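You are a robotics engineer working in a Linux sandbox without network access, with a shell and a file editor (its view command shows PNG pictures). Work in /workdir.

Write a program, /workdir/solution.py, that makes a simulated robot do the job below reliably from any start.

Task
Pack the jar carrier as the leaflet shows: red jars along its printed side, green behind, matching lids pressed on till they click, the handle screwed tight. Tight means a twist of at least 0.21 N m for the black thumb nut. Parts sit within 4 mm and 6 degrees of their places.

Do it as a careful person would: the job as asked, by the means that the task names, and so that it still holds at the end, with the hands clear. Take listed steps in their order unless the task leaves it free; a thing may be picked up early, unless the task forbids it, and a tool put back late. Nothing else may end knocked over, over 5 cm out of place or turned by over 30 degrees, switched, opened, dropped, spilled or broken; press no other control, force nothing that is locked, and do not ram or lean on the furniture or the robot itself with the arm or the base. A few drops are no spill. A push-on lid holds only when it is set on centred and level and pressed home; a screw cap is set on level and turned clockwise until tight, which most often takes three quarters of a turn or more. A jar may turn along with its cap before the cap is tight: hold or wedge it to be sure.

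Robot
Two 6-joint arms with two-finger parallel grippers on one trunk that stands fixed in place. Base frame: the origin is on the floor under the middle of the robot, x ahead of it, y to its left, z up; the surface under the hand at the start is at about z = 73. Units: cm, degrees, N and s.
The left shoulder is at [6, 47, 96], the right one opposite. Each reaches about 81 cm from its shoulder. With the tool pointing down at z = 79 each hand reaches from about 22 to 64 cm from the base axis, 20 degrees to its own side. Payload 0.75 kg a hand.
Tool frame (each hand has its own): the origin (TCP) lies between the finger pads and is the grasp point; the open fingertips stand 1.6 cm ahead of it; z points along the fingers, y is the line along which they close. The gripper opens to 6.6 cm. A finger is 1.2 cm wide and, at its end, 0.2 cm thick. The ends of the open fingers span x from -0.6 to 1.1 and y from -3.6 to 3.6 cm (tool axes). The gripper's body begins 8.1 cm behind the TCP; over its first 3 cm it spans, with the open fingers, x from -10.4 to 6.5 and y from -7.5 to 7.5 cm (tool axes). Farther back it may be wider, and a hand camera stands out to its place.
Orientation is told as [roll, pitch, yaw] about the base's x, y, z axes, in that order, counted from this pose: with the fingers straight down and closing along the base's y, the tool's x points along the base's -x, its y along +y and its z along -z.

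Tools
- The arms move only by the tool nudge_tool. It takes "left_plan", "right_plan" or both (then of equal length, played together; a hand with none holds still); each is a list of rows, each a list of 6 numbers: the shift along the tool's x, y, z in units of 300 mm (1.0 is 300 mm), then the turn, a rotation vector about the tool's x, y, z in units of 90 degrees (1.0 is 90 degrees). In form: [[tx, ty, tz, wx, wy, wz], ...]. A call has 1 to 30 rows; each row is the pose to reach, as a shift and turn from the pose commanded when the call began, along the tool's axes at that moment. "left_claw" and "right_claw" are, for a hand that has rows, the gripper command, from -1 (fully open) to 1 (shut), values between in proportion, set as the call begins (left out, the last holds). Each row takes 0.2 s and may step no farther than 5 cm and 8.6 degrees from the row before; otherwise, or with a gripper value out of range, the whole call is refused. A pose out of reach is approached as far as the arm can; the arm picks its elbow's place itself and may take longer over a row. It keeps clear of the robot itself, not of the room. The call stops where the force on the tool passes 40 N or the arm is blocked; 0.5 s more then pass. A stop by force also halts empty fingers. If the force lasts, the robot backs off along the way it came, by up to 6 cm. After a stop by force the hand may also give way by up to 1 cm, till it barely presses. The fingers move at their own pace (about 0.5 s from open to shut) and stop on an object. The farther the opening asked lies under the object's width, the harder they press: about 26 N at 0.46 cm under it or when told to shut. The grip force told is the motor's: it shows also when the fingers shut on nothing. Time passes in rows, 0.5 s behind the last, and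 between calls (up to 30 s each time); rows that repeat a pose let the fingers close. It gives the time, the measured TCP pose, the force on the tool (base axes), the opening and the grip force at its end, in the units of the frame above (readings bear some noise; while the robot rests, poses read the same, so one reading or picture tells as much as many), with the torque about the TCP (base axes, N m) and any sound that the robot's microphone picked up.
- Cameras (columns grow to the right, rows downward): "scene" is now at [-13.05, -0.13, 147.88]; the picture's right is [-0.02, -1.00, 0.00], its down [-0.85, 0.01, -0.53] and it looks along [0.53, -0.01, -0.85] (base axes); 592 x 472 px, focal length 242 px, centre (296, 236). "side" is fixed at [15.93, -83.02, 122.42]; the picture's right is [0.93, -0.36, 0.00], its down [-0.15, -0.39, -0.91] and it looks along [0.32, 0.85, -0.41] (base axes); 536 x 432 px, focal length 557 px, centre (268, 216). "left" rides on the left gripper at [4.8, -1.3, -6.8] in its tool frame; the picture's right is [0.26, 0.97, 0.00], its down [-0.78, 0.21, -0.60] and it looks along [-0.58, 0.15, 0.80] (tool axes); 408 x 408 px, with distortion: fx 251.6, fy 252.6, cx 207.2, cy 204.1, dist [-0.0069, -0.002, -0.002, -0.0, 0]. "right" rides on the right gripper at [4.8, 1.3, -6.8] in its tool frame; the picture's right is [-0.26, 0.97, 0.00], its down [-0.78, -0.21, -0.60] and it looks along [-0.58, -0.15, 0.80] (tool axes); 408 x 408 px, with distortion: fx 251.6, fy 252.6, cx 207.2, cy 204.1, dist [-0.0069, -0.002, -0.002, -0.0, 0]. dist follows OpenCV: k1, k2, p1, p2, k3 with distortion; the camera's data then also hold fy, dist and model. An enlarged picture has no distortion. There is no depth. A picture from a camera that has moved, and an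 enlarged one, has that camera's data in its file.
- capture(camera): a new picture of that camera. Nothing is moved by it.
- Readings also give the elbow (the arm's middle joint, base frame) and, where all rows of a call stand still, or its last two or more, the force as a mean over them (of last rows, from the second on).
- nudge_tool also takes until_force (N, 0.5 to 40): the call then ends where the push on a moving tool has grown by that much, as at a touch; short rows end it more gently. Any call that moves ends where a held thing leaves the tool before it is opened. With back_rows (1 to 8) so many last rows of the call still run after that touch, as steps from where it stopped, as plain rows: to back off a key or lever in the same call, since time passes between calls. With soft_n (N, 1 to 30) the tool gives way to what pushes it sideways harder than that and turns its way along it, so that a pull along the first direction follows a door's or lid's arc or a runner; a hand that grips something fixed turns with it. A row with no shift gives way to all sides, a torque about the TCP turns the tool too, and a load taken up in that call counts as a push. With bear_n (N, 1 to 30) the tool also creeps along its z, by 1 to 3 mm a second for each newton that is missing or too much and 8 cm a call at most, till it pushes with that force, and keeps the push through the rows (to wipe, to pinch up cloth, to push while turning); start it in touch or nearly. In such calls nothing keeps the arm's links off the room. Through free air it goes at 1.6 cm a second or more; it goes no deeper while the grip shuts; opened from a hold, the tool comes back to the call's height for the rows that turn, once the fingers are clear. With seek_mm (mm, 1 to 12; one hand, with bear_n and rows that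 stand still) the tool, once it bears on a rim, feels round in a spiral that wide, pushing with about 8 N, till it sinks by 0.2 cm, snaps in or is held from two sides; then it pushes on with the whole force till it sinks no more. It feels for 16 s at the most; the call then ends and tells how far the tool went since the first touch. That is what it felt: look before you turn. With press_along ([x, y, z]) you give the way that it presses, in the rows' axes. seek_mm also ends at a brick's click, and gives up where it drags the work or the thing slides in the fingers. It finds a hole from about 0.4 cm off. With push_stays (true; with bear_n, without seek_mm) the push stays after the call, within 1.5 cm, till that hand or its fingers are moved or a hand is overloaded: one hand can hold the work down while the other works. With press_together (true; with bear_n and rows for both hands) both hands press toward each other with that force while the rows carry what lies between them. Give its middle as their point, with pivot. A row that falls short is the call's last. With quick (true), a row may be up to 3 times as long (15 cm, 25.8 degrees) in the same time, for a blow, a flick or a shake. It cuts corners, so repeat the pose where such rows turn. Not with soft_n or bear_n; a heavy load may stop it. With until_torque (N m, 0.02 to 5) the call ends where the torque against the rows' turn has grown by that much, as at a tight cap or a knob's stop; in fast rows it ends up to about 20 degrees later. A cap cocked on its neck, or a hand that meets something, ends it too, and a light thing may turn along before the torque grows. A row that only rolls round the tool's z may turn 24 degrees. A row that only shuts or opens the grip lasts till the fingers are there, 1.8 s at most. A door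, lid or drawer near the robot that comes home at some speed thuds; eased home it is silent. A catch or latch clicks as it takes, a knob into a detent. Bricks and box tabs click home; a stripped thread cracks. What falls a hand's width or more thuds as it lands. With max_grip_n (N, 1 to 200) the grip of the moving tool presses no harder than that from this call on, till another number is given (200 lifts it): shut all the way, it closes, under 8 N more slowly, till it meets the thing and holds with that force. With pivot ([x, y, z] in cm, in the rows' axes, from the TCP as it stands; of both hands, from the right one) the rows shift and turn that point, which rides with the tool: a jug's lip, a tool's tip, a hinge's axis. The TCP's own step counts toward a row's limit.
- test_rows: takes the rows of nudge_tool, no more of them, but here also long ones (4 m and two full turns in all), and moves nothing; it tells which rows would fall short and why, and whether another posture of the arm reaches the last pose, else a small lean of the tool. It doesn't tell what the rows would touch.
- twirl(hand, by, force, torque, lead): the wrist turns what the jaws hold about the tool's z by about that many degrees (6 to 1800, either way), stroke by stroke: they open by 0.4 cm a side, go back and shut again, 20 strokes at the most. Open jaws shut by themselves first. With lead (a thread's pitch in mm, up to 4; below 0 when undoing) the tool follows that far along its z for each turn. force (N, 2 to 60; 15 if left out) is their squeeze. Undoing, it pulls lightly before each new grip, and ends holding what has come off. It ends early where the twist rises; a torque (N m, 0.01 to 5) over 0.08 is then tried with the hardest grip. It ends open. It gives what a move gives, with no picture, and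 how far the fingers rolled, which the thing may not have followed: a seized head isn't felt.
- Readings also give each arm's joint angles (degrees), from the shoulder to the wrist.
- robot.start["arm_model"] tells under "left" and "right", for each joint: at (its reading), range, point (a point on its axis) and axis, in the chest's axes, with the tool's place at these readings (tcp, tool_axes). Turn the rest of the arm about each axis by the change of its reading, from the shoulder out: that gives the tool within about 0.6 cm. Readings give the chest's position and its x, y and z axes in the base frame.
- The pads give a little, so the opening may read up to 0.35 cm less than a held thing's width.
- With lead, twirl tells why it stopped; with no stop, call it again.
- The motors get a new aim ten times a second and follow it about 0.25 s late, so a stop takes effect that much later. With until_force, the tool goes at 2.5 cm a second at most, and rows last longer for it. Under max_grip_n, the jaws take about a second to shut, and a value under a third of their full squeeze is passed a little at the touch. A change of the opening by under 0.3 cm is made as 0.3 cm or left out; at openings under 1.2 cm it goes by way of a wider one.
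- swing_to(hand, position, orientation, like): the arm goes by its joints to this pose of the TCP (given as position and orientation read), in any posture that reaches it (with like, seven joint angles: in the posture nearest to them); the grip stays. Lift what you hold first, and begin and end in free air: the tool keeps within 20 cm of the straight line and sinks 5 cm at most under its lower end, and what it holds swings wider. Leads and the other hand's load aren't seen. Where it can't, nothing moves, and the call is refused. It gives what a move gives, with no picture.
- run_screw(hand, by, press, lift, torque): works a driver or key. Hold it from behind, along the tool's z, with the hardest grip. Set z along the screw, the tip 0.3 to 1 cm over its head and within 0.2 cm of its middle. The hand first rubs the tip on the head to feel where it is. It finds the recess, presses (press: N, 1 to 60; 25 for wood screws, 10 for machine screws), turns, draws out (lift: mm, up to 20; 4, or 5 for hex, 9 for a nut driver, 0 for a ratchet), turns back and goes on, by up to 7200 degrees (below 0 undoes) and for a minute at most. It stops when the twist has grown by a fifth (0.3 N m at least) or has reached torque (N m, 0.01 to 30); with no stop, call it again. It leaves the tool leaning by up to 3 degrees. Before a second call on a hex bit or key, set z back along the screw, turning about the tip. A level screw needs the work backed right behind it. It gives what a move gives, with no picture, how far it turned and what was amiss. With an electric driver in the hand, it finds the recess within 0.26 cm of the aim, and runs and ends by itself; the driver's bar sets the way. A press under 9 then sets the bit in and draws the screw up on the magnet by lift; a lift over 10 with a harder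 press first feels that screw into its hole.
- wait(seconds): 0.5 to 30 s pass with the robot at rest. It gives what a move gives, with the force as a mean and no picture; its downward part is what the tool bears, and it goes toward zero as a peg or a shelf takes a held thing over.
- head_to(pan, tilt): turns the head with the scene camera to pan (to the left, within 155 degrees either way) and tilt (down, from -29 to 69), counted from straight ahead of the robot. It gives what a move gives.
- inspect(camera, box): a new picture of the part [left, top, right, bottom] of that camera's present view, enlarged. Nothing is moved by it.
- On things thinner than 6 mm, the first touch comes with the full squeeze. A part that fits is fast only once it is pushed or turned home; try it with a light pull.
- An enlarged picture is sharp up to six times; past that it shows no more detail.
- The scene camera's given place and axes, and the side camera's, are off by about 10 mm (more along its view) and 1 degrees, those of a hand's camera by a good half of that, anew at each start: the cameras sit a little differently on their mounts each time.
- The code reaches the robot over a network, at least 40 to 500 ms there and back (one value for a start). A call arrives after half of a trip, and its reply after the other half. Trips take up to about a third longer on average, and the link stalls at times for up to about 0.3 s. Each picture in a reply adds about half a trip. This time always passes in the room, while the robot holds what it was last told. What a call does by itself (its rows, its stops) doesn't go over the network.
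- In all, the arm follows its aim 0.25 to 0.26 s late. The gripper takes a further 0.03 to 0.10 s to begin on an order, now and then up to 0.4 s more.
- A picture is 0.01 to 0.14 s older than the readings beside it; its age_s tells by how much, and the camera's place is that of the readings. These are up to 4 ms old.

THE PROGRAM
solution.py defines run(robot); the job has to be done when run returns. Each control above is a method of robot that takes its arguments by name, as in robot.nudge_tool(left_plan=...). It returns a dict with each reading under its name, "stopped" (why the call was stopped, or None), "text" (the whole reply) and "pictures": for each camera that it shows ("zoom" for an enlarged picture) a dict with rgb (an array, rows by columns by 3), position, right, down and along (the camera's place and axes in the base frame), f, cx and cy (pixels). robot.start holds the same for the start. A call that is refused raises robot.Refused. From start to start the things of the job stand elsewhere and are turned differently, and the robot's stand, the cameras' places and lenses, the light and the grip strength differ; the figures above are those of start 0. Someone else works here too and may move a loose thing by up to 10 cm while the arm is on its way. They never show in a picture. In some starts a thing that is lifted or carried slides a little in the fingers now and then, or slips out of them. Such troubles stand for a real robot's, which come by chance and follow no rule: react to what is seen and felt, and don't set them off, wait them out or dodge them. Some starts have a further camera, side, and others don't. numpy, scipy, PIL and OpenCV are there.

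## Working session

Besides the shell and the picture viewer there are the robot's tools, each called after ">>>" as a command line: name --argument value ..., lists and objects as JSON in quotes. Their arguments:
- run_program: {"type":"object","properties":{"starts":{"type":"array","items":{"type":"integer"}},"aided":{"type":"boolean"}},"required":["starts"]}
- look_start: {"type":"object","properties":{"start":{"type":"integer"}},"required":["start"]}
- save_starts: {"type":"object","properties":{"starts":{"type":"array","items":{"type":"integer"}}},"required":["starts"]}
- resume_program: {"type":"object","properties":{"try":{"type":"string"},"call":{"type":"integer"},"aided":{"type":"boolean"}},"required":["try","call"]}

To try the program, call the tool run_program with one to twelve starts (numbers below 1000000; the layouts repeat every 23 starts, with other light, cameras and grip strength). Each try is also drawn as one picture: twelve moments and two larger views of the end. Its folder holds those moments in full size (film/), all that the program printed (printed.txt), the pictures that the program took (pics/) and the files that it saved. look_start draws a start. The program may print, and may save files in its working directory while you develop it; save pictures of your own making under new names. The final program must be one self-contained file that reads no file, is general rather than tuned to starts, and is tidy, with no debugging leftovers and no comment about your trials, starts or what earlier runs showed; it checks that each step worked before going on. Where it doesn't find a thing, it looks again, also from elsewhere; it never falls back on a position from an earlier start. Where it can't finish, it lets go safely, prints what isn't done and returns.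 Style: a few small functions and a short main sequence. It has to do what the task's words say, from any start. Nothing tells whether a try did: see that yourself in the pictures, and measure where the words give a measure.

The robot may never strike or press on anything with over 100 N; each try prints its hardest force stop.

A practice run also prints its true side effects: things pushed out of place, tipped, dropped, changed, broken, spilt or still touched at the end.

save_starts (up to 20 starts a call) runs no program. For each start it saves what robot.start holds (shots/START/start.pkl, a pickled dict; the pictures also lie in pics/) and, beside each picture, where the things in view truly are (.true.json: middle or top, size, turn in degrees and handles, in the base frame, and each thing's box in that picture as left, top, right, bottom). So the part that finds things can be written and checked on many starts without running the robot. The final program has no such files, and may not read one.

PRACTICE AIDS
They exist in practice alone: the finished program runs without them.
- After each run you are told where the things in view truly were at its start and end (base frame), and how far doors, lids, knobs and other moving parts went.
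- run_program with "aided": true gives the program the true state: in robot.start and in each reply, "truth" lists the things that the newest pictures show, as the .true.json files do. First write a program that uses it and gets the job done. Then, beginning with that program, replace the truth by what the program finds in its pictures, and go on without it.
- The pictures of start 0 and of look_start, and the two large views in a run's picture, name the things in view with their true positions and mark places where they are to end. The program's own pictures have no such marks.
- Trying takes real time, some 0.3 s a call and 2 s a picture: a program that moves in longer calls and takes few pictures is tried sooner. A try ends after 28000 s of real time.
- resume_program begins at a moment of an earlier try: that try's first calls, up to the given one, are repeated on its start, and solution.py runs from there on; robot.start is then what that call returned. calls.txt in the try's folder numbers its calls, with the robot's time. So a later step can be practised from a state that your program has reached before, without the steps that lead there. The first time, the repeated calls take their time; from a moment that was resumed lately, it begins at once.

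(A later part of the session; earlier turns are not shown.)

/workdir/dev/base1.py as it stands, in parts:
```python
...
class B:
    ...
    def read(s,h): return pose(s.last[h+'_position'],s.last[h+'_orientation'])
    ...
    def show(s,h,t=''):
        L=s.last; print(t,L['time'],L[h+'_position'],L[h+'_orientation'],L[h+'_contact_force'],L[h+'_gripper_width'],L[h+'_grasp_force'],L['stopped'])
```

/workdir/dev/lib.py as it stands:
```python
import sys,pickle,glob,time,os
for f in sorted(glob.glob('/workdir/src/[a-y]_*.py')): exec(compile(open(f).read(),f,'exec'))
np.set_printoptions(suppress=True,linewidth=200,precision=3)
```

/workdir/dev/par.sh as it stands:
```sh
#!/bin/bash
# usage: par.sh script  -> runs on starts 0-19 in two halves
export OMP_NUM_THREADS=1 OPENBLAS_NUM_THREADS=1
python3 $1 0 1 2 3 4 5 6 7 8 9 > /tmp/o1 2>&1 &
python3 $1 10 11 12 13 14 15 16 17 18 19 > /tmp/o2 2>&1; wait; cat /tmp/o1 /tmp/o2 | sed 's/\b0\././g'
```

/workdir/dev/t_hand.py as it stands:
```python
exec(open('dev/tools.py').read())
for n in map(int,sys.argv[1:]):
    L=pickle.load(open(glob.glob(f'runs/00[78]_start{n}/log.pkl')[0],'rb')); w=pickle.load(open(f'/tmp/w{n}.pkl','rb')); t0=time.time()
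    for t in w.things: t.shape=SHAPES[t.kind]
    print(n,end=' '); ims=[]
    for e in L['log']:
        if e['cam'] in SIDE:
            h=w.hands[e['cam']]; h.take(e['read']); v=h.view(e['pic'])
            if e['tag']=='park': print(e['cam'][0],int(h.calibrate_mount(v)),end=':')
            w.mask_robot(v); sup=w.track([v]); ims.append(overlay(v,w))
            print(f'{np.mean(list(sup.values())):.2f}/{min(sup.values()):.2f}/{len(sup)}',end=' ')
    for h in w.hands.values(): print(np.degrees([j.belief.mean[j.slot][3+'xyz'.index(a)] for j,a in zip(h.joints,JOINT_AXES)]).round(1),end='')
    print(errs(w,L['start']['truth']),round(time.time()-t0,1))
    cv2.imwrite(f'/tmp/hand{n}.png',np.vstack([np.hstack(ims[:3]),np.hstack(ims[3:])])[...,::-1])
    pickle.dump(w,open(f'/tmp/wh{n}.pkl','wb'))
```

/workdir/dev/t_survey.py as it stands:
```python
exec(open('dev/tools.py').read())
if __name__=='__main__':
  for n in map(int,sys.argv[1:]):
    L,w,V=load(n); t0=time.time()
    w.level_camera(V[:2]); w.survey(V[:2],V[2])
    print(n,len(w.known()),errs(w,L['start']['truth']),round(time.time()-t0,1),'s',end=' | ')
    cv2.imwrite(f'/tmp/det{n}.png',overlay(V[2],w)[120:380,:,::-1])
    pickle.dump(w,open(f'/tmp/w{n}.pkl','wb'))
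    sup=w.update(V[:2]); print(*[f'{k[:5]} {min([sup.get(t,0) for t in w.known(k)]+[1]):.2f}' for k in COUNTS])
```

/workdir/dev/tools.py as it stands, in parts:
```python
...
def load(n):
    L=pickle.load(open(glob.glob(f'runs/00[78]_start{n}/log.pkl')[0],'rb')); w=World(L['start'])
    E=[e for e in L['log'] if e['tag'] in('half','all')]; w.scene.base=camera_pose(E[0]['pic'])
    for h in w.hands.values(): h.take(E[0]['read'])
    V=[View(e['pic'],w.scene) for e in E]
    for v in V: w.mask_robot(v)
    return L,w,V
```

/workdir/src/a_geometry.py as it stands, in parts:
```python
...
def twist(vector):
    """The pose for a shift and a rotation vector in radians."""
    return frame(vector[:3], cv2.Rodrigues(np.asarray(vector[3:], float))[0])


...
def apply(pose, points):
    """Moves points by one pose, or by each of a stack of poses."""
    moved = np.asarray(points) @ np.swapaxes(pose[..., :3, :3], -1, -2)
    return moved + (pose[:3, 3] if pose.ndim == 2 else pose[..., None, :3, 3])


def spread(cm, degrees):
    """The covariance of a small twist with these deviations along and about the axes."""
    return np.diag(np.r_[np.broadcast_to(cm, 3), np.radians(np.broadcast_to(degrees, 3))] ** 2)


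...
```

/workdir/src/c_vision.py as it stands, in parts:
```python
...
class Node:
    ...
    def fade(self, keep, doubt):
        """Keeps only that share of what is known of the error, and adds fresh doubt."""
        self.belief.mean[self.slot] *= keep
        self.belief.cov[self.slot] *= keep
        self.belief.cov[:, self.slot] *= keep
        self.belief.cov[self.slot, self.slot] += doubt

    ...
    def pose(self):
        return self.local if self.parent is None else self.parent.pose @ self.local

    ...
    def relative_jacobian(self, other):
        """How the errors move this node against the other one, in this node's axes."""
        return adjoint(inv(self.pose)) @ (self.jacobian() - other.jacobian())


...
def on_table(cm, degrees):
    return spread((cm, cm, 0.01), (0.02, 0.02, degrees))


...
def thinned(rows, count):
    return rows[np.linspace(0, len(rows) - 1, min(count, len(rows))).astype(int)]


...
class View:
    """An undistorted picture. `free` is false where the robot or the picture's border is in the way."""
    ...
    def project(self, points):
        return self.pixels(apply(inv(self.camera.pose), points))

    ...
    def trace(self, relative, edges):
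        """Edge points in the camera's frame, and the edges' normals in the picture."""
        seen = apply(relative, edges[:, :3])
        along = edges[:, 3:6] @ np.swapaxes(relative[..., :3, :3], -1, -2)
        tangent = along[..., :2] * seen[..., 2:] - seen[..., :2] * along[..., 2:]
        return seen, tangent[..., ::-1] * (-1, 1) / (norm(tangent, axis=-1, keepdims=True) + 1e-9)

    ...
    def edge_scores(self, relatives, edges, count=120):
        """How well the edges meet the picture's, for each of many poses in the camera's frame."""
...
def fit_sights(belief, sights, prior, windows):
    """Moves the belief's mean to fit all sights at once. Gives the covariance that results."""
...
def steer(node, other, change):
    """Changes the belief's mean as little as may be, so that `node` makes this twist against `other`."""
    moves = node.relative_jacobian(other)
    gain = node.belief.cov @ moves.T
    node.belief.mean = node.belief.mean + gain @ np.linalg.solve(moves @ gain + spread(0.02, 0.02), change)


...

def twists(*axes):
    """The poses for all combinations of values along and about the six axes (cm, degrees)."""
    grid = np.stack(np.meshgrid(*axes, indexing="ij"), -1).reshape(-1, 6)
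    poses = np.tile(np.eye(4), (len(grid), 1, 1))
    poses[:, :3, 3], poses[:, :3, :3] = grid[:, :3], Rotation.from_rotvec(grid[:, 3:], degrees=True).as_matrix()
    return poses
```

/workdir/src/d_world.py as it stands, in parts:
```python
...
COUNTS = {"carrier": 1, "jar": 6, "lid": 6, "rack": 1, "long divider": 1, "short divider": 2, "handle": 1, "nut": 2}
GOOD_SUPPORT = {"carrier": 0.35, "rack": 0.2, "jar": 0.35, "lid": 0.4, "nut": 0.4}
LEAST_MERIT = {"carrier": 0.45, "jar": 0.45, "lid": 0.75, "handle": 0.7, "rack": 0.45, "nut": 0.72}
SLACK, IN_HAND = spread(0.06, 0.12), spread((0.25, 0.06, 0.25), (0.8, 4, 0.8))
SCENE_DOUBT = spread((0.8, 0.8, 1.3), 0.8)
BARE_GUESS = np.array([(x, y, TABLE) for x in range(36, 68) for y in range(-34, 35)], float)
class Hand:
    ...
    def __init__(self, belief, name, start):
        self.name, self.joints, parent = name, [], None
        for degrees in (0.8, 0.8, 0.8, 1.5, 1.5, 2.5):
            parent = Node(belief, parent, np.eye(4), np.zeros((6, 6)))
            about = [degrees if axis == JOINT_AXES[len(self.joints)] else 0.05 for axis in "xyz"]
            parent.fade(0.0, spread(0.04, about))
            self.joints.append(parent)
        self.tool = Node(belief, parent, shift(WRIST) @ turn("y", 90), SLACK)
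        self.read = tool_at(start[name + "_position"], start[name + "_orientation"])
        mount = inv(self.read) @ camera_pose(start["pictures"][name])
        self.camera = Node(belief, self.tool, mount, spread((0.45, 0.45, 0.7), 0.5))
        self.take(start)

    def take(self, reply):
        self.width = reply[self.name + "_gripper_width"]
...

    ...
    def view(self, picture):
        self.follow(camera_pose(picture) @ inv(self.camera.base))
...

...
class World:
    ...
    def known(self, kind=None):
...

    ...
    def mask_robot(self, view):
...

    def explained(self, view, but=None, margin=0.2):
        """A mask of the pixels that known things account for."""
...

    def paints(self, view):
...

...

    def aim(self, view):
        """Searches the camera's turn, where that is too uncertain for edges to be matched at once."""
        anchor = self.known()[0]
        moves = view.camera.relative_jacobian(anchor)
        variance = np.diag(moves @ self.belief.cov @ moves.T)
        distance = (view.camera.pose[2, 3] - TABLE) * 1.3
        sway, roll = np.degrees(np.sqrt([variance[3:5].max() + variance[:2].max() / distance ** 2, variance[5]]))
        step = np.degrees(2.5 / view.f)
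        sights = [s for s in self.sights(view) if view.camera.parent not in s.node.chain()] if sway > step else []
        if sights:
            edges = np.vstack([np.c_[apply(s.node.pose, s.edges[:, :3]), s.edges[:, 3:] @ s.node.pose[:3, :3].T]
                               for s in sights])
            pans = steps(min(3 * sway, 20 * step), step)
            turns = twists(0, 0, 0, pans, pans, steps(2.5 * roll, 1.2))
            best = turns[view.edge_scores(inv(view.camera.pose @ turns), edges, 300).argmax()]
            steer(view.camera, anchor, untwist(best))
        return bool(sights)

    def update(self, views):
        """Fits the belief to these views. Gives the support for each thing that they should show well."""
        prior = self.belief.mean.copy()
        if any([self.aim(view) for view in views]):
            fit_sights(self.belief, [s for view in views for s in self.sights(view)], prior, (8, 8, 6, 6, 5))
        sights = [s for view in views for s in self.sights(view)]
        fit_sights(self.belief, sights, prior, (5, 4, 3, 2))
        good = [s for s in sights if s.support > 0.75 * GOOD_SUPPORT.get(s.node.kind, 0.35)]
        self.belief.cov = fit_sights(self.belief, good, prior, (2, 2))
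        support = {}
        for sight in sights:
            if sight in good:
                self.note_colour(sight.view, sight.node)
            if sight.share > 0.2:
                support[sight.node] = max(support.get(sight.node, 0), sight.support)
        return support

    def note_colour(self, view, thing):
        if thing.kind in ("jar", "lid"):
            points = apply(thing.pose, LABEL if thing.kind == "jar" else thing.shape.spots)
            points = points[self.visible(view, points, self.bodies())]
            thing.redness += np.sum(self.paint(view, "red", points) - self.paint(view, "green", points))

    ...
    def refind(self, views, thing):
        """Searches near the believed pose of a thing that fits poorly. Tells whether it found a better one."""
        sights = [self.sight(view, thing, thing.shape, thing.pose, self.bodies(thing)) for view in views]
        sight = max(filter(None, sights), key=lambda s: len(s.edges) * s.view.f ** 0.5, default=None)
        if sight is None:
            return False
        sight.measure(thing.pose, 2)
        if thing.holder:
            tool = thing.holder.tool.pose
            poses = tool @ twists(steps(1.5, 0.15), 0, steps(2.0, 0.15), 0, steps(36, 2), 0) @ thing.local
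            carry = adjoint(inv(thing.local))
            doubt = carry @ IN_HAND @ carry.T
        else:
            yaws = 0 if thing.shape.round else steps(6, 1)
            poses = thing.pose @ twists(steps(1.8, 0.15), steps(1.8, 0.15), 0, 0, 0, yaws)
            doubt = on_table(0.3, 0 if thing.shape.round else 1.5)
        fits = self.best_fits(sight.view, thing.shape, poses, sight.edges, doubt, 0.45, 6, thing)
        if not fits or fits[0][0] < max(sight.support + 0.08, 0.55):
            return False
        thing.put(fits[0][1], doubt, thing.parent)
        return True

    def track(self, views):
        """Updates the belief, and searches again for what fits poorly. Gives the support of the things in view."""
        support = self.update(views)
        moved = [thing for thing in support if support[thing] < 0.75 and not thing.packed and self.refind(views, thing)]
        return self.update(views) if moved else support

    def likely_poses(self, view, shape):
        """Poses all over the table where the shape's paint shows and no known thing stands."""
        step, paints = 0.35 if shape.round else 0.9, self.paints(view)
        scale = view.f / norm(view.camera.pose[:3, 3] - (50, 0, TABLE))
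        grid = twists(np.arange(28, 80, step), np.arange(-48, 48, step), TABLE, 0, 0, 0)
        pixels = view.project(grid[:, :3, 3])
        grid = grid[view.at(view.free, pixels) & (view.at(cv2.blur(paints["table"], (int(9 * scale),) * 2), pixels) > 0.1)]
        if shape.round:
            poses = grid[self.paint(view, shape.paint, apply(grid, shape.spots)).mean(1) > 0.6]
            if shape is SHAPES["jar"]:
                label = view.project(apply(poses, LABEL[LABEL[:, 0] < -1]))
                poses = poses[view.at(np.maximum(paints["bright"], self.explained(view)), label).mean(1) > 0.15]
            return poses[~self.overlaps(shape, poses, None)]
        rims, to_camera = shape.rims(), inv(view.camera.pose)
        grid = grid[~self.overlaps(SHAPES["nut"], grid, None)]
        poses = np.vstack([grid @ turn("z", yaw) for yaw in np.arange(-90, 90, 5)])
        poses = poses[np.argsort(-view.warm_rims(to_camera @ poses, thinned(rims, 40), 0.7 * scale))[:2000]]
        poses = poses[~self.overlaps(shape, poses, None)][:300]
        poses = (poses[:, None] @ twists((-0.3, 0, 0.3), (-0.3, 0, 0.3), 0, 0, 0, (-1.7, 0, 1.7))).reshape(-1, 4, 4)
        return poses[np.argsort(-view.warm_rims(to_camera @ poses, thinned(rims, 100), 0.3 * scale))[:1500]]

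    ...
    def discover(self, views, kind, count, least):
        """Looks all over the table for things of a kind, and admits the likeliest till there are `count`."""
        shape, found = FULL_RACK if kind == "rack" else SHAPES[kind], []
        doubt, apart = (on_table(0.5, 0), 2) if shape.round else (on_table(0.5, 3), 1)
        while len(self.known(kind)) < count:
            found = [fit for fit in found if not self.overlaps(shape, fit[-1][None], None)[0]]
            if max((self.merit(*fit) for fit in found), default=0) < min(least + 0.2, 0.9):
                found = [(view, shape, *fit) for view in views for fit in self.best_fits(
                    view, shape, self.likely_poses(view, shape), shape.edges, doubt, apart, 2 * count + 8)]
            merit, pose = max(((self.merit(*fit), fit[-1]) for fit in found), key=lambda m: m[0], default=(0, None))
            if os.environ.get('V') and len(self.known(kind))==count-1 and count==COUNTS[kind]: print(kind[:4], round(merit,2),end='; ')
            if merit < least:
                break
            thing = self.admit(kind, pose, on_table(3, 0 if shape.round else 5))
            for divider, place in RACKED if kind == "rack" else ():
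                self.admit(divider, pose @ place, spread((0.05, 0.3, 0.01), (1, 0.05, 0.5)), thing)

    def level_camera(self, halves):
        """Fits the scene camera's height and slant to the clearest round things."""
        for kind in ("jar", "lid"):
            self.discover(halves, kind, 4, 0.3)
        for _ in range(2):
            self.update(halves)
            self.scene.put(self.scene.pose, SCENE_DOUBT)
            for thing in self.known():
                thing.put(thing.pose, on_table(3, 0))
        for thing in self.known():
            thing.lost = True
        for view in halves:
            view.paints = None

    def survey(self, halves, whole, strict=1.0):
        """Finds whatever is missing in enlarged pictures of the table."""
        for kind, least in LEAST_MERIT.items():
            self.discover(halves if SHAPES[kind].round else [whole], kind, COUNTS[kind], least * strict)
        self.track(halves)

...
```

View /tmp/hand0.png

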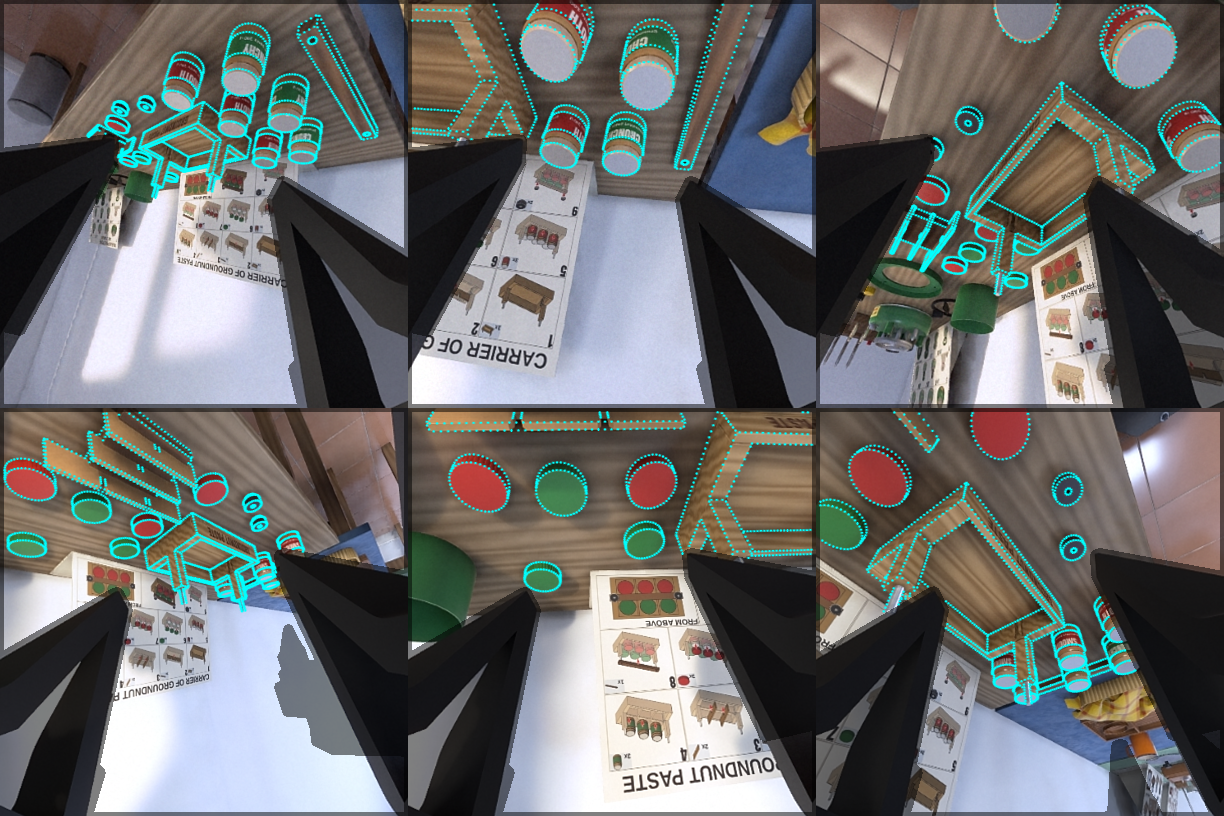

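```bash
cd /workdir; python3 - <<'E'
s=open('/workdir/src/d_world.py').read()
i=s.index('    def aim('); j=s.index('    def note_colour(')
s=s[:i]+'''    def aim(self, view):
        """Searches a hand camera's pose, where that is too uncertain for edges to be matched at once."""
        sights = [s for s in self.sights(view) if not s.node.holder] if view.camera is not self.scene else []
        if not sights:
            return False
        camera, moves = view.camera.pose, view.camera.relative_jacobian(self.carrier)
        edges = np.vstack([np.c_[apply(s.node.pose, s.edges[:, :3]), s.edges[:, 3:] @ s.node.pose[:3, :3].T]
                           for s in sights])
        points, doubt = thinned(edges[:, :3], 50), moves @ self.belief.cov @ moves.T + spread(0.01, 0.01)
        flow = [view.pixels(apply(inv(camera @ twist(1e-4 * axis)), points)) - view.project(points) for axis in np.eye(6)]
        flow = np.reshape(flow, (6, -1)) / 1e-4
        stiffness = flow @ flow.T / len(points)
        blur = np.sqrt(np.trace(stiffness @ doubt))
        if blur < 1.5:
            return False
        random, best = np.random.default_rng(0), np.zeros((1, 6))
        for pixels, count in ((np.inf, int(min(12000, 500 * blur))), (5, 3000), (3, 2000), (2, 1500), (1, 1000)):
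            scatter = 1.5 * inv(inv(doubt) + 6 * stiffness / pixels ** 2)
            tries = np.resize(best, (count, 6)) + random.multivariate_normal(np.zeros(6), scatter, count)
            tries = np.vstack([best, tries])
            best = tries[np.argsort(-view.edge_scores(inv(camera @ twists_from(tries)), edges, 300))[:int(count / 60)]]
        steer(view.camera, self.carrier, best[0])
        return True

    def update(self, views):
        """Fits the belief to these views. Gives the support for each thing that they should show well."""
        prior = self.belief.mean.copy()
        if any([self.aim(view) for view in views]):
            fit_sights(self.belief, [s for view in views for s in self.sights(view)], prior, (5, 4))
        sights = [s for view in views for s in self.sights(view)]
        fit_sights(self.belief, sights, prior, (5, 4, 3, 2))
        good = [s for s in sights if s.support > 0.5]
        if sum(len(s.edges) for s in good) < 0.4 * sum(len(s.edges) for s in sights):
            self.belief.mean, good = prior, []
        else:
            self.belief.cov = fit_sights(self.belief, good, prior, (2, 2))
        support = {}
        for sight in sights:
            if sight in good:
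                self.note_colour(sight.view, sight.node)
            if sight.share > 0.2:
                support[sight.node] = max(support.get(sight.node, 0), sight.support)
        return support

'''+s[j:]
i=s.index('    def track('); j=s.index('    def likely_poses(')
s=s[:i]+'''    def track(self, views, things):
        """Updates the belief, and searches again for those of the things that fit poorly."""
        support = self.update(views)
        moved = [thing for thing in things if support.get(thing, 1) < 0.75 and self.refind(views, thing)]
        return self.update(views) if moved else support

'''+s[j:]
s=s.replace("self.track(halves)","self.track(halves, self.known())")
s=s.replace('GOOD_SUPPORT = {"carrier": 0.35, "rack": 0.2, "jar": 0.35, "lid": 0.4, "nut": 0.4}\n','')
open('/workdir/src/d_world.py','w').write(s)
s=open('/workdir/src/c_vision.py').read()
i=s.index('def twists(')
s=s[:i]+'''def twists_from(vectors):
    poses = np.tile(np.eye(4), (len(vectors), 1, 1))
    poses[:, :3, 3], poses[:, :3, :3] = vectors[:, :3], Rotation.from_rotvec(vectors[:, 3:]).as_matrix()
    return poses


def twists(*axes):
    """The poses for all combinations of values along and about the six axes (cm, degrees)."""
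    grid = np.stack(np.meshgrid(*axes, indexing="ij"), -1).reshape(-1, 6)
    return twists_from(np.c_[grid[:, :3], np.radians(grid[:, 3:])])
'''
open('/workdir/src/c_vision.py','w').write(s)
E
sed -i 's/w.track(\[v\])/w.track([v],[])/' dev/t_hand.py; dev/par.sh dev/t_survey.py | cut -c1-60 | awk '{printf "%s:%s ",$1,$(NF>9?9:NF)} END{print ""}'; dev/par.sh dev/t_hand.py
```

```text
0:worst 1:.11 2:worst 3:worst 4:.10 5:.08 6:.12 7:.36 8:worst 9:worst 10:.09 11:.08 12:.08 13:.36 14:.11 15:worst 16:.08 17:.08 18:worst 19:.09 
0 l 1:.88/.69/16 .86/.72/6 .92/.81/15 r 1:.91/.71/18 .94/.81/7 .91/.81/13 [ .4 -.   .4 -1.1 -.1 -2.9][-.4  .1  .1  .3  1.2  2.4]off [-.2 -.2] rot -.1 worst .07 lid col 0 5.2
1 l 1:.84/.67/19 .80/.73/6 .85/.25/13 r 1:.91/.30/17 .98/.95/6 .87/.61/13 [ 1.8  .1 -.2 -6.2  .2 -.5][ .1 -.1  .4 -2.2  .   1.4]off [ .  -.6] rot -.1 worst .11 handle col 0 5.1
2 l 1:.81/.61/18 .88/.84/5 .88/.57/14 r 1:.90/.57/19 .96/.86/7 .86/.77/12 [-.6  .   .1  2.9  1.1  2.7][ .8 -.1 -.  -1.5 -.2 -4.2]off [-.1  .4] rot .5 worst .07 lid col 0 5.8
3 l 1:.86/.66/15 .89/.83/4 .89/.67/16 r 1:.89/.73/16 .95/.77/7 .82/.75/10 [ 1.3 -.1  .1 -3.  -1.9  .3][-.7  .1  .1  1.5 -2.5 -3.5]off [.8 .1] rot .1 worst .09 jar col 0 5.3
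4 l 1:.84/.65/17 .87/.76/5 .90/.68/15 r 1:.91/.67/17 1.00/1.00/6 .86/.56/12 [ .6  .1  .2 -1.   1.7  .5][-.8 -.   .4  1.5  1.4 -5. ]off [-.5 -. ] rot .0 worst .08 jar col 0 4.9
5 l 1:.80/.57/19 .84/.71/9 .91/.74/13 r 1:.87/.37/19 .98/.95/7 .90/.69/15 [ 1.  -.3  .5 -3.5 -2.2  1.9][-.7  .1  .2 -.   .1  2.9]off [ .4 -.3] rot -.2 worst .08 handle col 0 5.2
6 l 1:.81/.57/15 .83/.62/6 .84/.45/16 r 1:.95/.85/16 .98/.96/6 .88/.74/11 [ 1.1 -.2  .5 -2.   .3 -1.2][-.1  .3 -.2  .4 -.5  .7]off [.2 .3] rot .6 worst .09 lid col 0 4.8
7 l 1:.77/.15/17 .76/.48/6 .81/.44/14 r 1:.85/.66/18 .94/.72/8 .82/.57/10 [-.9 -.6  .4  1.5 -.1 -3.3][ .4 -.   .5 -2.5  .1  1.5]off [ .  -.4] rot -.3 worst .27 jar col 0 5.1
8 l 1:.88/.75/14 .88/.81/5 .54/.12/17 r 1:.91/.79/17 .96/.75/7 .81/.32/11 [ .5  .2  .1 -.6  .4  1.5][-.3  .5 -.4  .1  .6 -1.9]off [.1 .1] rot .1 worst .06 lid col 0 5.2
9 l 1:.81/.47/20 .79/.60/6 .92/.75/11 r 1:.87/.47/18 1.00/.98/6 .89/.67/13 [ 1.  -.3  .4 -2.5  .8 -4.5][-.3  .2 -.1 -.7  1.8 -3.2]off [-.3 -.1] rot .2 worst .32 jar col 0 5.8
10 l 1:.84/.55/15 .88/.83/5 .93/.82/14 r 1:.92/.72/19 .97/.81/7 .87/.75/10 [ .  -.  -.1 -.4  .4 -3.4][-1.6 -.2  .3  3.5  1.1 -1.1]off [-.2 -.1] rot -.3 worst .10 lid col 0 5.3
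11 l 1:.86/.71/18 .86/.75/7 .91/.72/10 r 1:.83/.46/18 .95/.74/6 .86/.61/14 [ 1.2  .   .1 -.5  2.1 -4. ][-.   .   .   1.9 -1.7  2.8]off [-.1  .8] rot .9 worst .08 lid col 0 5.3
12 l 1:.87/.72/17 .86/.80/5 .94/.76/14 r 1:.89/.60/19 .97/.82/7 .89/.75/13 [ .7  .   .3  .7  1.5 -3. ][ .2  .1 -.1  .8 -.7  2.3]off [-.   .6] rot .7 worst .07 divider col 0 5.1
13 l 1:.82/.59/16 .80/.54/9 .89/.47/11 r 1:.88/.44/16 .98/.91/7 .90/.73/13 [.9 .  .  .1 1.  2.3][ .5  .1 -.1  .6 -2.2  1.9]off [.2 .6] rot .7 worst .25 jar col 0 5.2
14 l 1:.72/.46/18 .72/.61/5 .77/.29/15 r 1:.90/.47/18 .97/.91/8 .88/.74/12 [ .5 -.3  .6 -1.2 -.4 -3.9][-.6 -.3  .4  1.6 -.2 -1.3]off [-.   .1] rot .2 worst .10 handle col 0 5.1
15 l 1:.88/.62/18 .86/.79/6 .89/.45/12 r 1:.88/.57/18 .99/.96/6 .89/.63/18 [-.6  .2 -.   1.6  .4 -.5][-1.2 -.1  .2  2.6  1.4 -3.3]off [-.2 -.1] rot -.3 worst .12 handle col 0 5.2
16 l 1:.83/.61/17 .89/.84/5 .93/.85/15 r 1:.89/.62/17 .93/.76/8 .88/.73/11 [ .4 -.1  .2 -.   .2  4.7][ 1.3  .2  .1 -2.  -2.7 -1. ]off [.2 .5] rot .6 worst .07 lid col 0 5.1
17 l 1:.83/.60/15 .30/.21/5 .44/.22/16 r 1:.91/.52/17 .96/.75/8 .83/.62/11 [ 1.8 -3.   1.9  1.2  1.3 -. ][ .2 -.4  .7  2.6 -.5  1.4]off [-.9  .8] rot .6 worst .07 jar col 0 5.5
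18 l 1:.78/.31/19 .83/.73/7 .87/.76/15 r 1:.90/.43/18 .97/.79/7 .88/.76/11 [ 1.5 -.5  .4 -4.8 -2.6 -.1][-.6  .1  .   .6 -1.8  2.5]off [ .8 -.4] rot -.0 worst .09 jar col 0 5.2
19 l 1:.85/.64/14 .86/.64/5 .85/.53/14 r 1:.93/.75/15 .99/.98/6 .88/.79/12 [-.5 -.9  .9 -.1 -1.5 -4.2][-.9  .1 -.1  1.4  1.4 -.3]off [-.  -.2] rot -.2 worst .07 handle col 0 5.0
```

```bash
cd /workdir; python3 - <<'E'
import cv2,numpy as np
a=cv2.imread('/tmp/hand17.png')[:408]; b=cv2.imread('/tmp/hand8.png')[:408]
cv2.imwrite('/tmp/m.png',np.vstack([a,b]))
E
```

```text
(no output)
```

View /tmp/m.png

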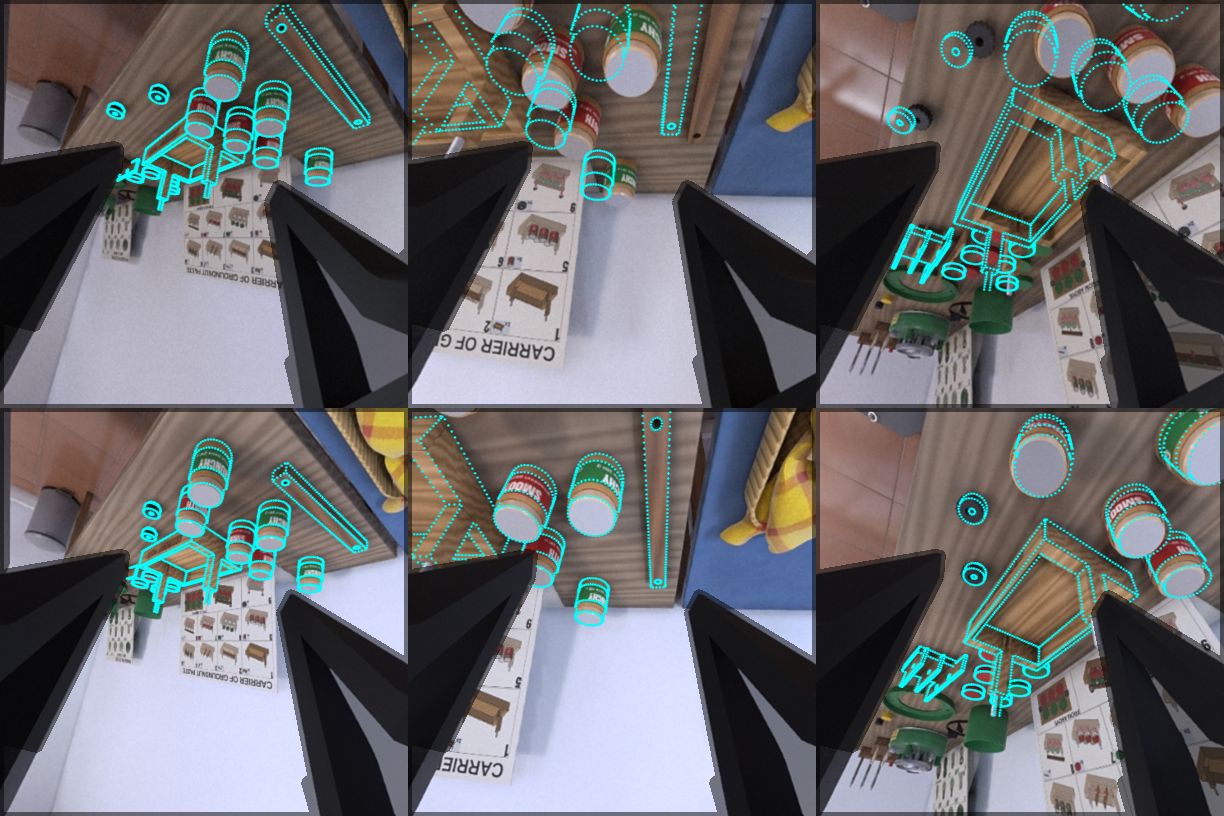

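```bash
cd /workdir; python3 - <<'E'
s=open('/workdir/src/d_world.py').read()
i=s.index('    def update('); j=s.index('    def note_colour(')
s=s[:i]+'''    def fit(self, views):
        """Fits the belief's mean to these views. Gives the sights, and the share of their edges that are met."""
        prior = self.belief.mean.copy()
        if any([self.aim(view) for view in views]):
            fit_sights(self.belief, [s for view in views for s in self.sights(view)], prior, (5, 4))
        sights = [s for view in views for s in self.sights(view)]
        fit_sights(self.belief, sights, prior, (5, 4, 3, 2))
        return sights, sum(s.support * len(s.edges) for s in sights) / max(1, sum(len(s.edges) for s in sights))

    def update(self, views):
        """Takes in what these views show. Gives the support for each thing that they should show well."""
        belief, tries, tool = self.belief, [], views[0].camera.parent
        prior, cov = belief.mean.copy(), belief.cov.copy()
        for extra in (0, 1, 9) if tool else (0,):
            belief.mean, belief.cov = prior.copy(), cov.copy()
            if extra:
                tool.fade(1.0, extra * spread(0.3, 0.7))
            sights, met = self.fit(views)
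            tries.append((met - 0.03 * extra ** 0.5, sights, belief.mean, belief.cov))
            if met > 0.72:
                break
        met, sights, belief.mean, belief.cov = max(tries, key=lambda attempt: attempt[0])
        good = [s for s in sights if s.support > 0.5 and met > 0.45]
        belief.cov = fit_sights(belief, good, prior, (2, 2))
        support = {}
        for sight in sights:
            if sight in good:
                self.note_colour(sight.view, sight.node)
            if sight.share > 0.2:
                support[sight.node] = max(support.get(sight.node, 0), sight.support)
        return support

'''+s[j:]
s=s.replace("on_table(3, 0 if shape.round else 5))","on_table(20, 0 if shape.round else 30))").replace("thing.put(thing.pose, on_table(3, 0))","thing.put(thing.pose, on_table(20, 0))")
s=s.replace("(0.8, 0.8, 0.8, 1.5, 1.5, 2.5)","(1.0, 0.6, 0.6, 2.3, 1.6, 2.8)").replace("spread(0.06, 0.12), spread","spread(0.08, 0.18), spread").replace("SCENE_DOUBT = spread((0.8, 0.8, 1.3), 0.8)","SCENE_DOUBT = spread((1.2, 1.2, 1.8), 1.0)")
s=s.replace("thing.put(fits[0][1], doubt, thing.parent)","thing.put(fits[0][1], doubt if thing.parent else 400 * doubt, thing.parent)")
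open('/workdir/src/d_world.py','w').write(s)
E
dev/par.sh dev/t_survey.py | sed 's/.*worst//' | cut -c1-12 | tr '\n' ' '; dev/par.sh dev/t_hand.py
```

```text
 .08 lid col  .11 handle   .07 jar col  .08 jar col  .10 lid col  .23 jar col  .14 divider  .36 jar col  .08 divider  .14 handle   .09 lid col  .08 jar col  .10 divider  .08 handle   .12 handle   .10 jar col  .09 lid col  .08 jar col  .09 jar col  .09 handle  0 l 1:.88/.67/16 .86/.72/6 .92/.81/15 r 1:.90/.69/18 .94/.82/7 .91/.81/13 [ .5 -.   .4 -1.2 -.1 -2.8][-.4  .1  .1  .4  1.2  2.5]off [-.2 -.1] rot -.1 worst .07 lid col 0 6.0
1 l 1:.83/.65/19 .80/.70/6 .90/.67/12 r 1:.91/.34/17 .98/.95/6 .87/.61/13 [ 1.9  .  -.2 -6.2  .1 -.4][ .1  .   .2 -2.3  .1  1.3]off [ .1 -.5] rot -.0 worst .11 handle col 0 6.2
2 l 1:.81/.60/18 .88/.84/5 .88/.57/14 r 1:.90/.55/19 .96/.86/7 .86/.78/12 [-.6  .1  .1  2.9  1.1  2.7][ .8 -.1  .  -1.6 -.2 -4.2]off [-.1  .3] rot .4 worst .07 jar col 0 6.4
3 l 1:.86/.66/15 .89/.83/4 .88/.65/16 r 1:.89/.73/16 .95/.77/7 .82/.74/10 [ 1.3 -.1  .1 -3.  -1.9  .3][-.7  .1  .   1.5 -2.5 -3.6]off [.9 .1] rot .2 worst .09 jar col 0 6.4
4 l 1:.84/.70/17 .87/.77/5 .89/.70/16 r 1:.91/.68/17 1.00/1.00/6 .87/.58/12 [ .8  .1  .2 -1.   1.8  .6][-.7  .1  .2  1.5  1.5 -5. ]off [-.4  .1] rot .2 worst .08 divider col 0 6.3
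5 l 1:.80/.52/19 .84/.73/9 .89/.70/13 r 1:.88/.37/18 .99/.97/7 .91/.78/15 [ .8 -.2  .2 -3.4 -2.1  1.9][-.9 -.1  .4  .   .2  2.8]off [ .5 -.6] rot -.4 worst .14 jar col 0 6.6
6 l 1:.81/.58/15 .83/.62/6 .85/.66/15 r 1:.95/.85/16 .98/.96/6 .88/.74/11 [ 1.  -.2  .5 -2.1  .3 -1.1][-.   .1  .1  .5 -.6  .8]off [.  .2] rot .5 worst .08 handle col 0 6.6
7 l 1:.77/.14/17 .77/.53/6 .81/.32/14 r 1:.85/.68/18 .94/.72/8 .83/.70/10 [-.8 -.5  .2  1.6 -.  -3.4][ .3  .   .3 -2.5  .1  1.6]off [ .1 -.3] rot -.3 worst .21 jar col 0 6.2
8 l 1:.88/.75/14 .87/.83/5 .90/.75/17 r 1:.91/.78/17 .96/.74/7 .88/.78/11 [ .6 -.   .2 -.4  .5  1.3][-.1  .3 -.2  .1  .5 -1.8]off [-.   .1] rot .1 worst .06 divider col 0 6.0
9 l 1:.84/.60/20 .82/.71/6 .91/.75/11 r 1:.86/.37/18 .99/.98/6 .91/.78/13 [ .9 -.3  .5 -2.6  .8 -4.5][-.1  .   .2 -.6  1.8 -3.1]off [-.5 -.1] rot .1 worst .10 handle col 0 6.1
10 l 1:.84/.55/15 .88/.84/5 .93/.82/14 r 1:.92/.72/19 .97/.81/7 .87/.75/10 [ .1  .  -.1 -.4  .3 -3.4][-1.6 -.1  .2  3.5  1.2 -1.1]off [-.2 -. ] rot -.3 worst .10 lid col 0 5.9
11 l 1:.86/.72/18 .86/.75/7 .91/.71/10 r 1:.83/.47/18 .95/.73/6 .85/.62/14 [ 1.3  .   .1 -.5  2.1 -4. ][-.1  .1 -.1  1.9 -1.6  2.8]off [-.   .8] rot 1.0 worst .08 lid col 0 6.1
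12 l 1:.86/.71/17 .86/.79/5 .94/.77/14 r 1:.88/.61/19 .97/.83/7 .89/.77/13 [ .5  .   .4  .6  1.5 -3. ][ .3 -.1  .1  .8 -.8  2.4]off [-.2  .6] rot .7 worst .06 divider col 0 6.1
13 l 1:.84/.73/16 .84/.69/9 .89/.47/11 r 1:.89/.44/16 .99/.94/7 .91/.81/13 [ .9 -.   .2  .   1.   2.3][ .5  .2 -.2  .6 -2.2  1.9]off [.2 .6] rot .8 worst .10 handle col 0 6.2
14 l 1:.73/.54/18 .72/.60/5 .85/.65/15 r 1:.90/.40/18 .97/.91/8 .89/.76/12 [ .5 -.2  .4 -1.1 -.4 -3.9][-.7 -.3  .4  1.6 -.2 -1.4]off [. .] rot .1 worst .10 handle col 0 7.9
15 l 1:.88/.64/18 .86/.79/6 .89/.44/12 r 1:.88/.54/18 .99/.96/6 .89/.56/18 [-.6  .1  .   1.6  .4 -.5][-1.2 -.1  .2  2.6  1.5 -3.3]off [-.2 -.1] rot -.3 worst .10 handle col 0 6.4
16 l 1:.82/.61/17 .89/.86/5 .93/.85/15 r 1:.89/.66/17 .93/.78/8 .88/.76/11 [ .4 -.   .   .   .2  4.7][ 1.1  .2  .  -2.  -2.7 -1.1]off [.3 .4] rot .7 worst .08 lid col 0 6.5
17 l 1:.84/.59/15 .84/.75/6 .91/.78/16 r 1:.91/.51/17 .95/.76/8 .84/.64/11 [-.2  .1  .1  .6 -.9 -.1][-1.1  .   .1  2.5 -.3  1.1]off [.2 . ] rot -.1 worst .07 jar col 0 6.5
18 l 1:.78/.31/19 .83/.73/7 .88/.76/15 r 1:.90/.45/18 .97/.82/7 .89/.77/11 [ 1.8 -.5  .5 -4.8 -2.6  . ][-.5  .2 -.2  .5 -1.7  2.5]off [ .9 -.2] rot .2 worst .08 jar col 0 6.3
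19 l 1:.84/.66/14 .86/.65/5 .86/.60/14 r 1:.93/.75/15 .99/.98/6 .88/.80/12 [-.5 -.5  .3  .  -1.4 -4. ][-1.2  .   .1  1.5  1.4 -.3]off [ .1 -.5] rot -.6 worst .07 handle col 0 6.3
```

```bash
cd /workdir; cat > dev/t_ground.py <<'E'
exec(open('dev/tools.py').read())
ims=[]
X,Y=np.arange(84,22,-0.5),np.arange(54,-54,-0.5)
G=np.array([(x,y,TABLE) for x in X for y in Y])
for n in range(20):
    L,w0,V=load(n); w=pickle.load(open(f'/tmp/wh{n}.pkl','rb'))
    for t in w.things: t.shape=SHAPES[t.kind]
    for h in w.hands.values(): h.take([e for e in L['log'] if e['tag']=='all'][0]['read'])
    v=View([e for e in L['log'] if e['tag']=='all'][0]['pic'],w.scene); w.mask_robot(v)
    px=v.project(G); tb=v.at(w.paints(v)['table'],px); ex=v.at(w.explained(v,margin=0.4),px); fr=v.at(v.free,px)
    im=np.zeros((len(G),3),np.uint8); im[:]=(tb*150)[:,None]; im[ex]=(150,150,170); im[~fr]=(60,0,0)
    im=np.ascontiguousarray(im.reshape(len(X),len(Y),3)); im=cv2.resize(im,None,fx=1.5,fy=1.5)
    for t in w.known():
        c=apply(t.pose,t.shape.corners); P=np.c_[(54-c[:,1])*3,(84-c[:,0])*3]
        col={'red':(0,0,255),'green':(0,200,0)}.get(t.colour,(0,0,0) if t.kind=='nut' else (0,200,255))
        h=cv2.convexHull((P*16).astype(np.int32)); cv2.polylines(im,[h],True,col,2 if t.kind=='jar' else 1,cv2.LINE_AA,4)
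    cv2.rectangle(im,(int((54-11.45)*3),int((84-53.15)*3)),(int((54+11.45)*3),int((84-38.85)*3)),(255,255,0),1)
    cv2.putText(im,str(n),(3,15),0,0.5,(255,255,255)); ims.append(im)
cv2.imwrite('/tmp/m.png',np.vstack([np.hstack(ims[i:i+4]) for i in range(0,20,4)]))
E
python3 dev/t_ground.py
```

```text
(no output)
```

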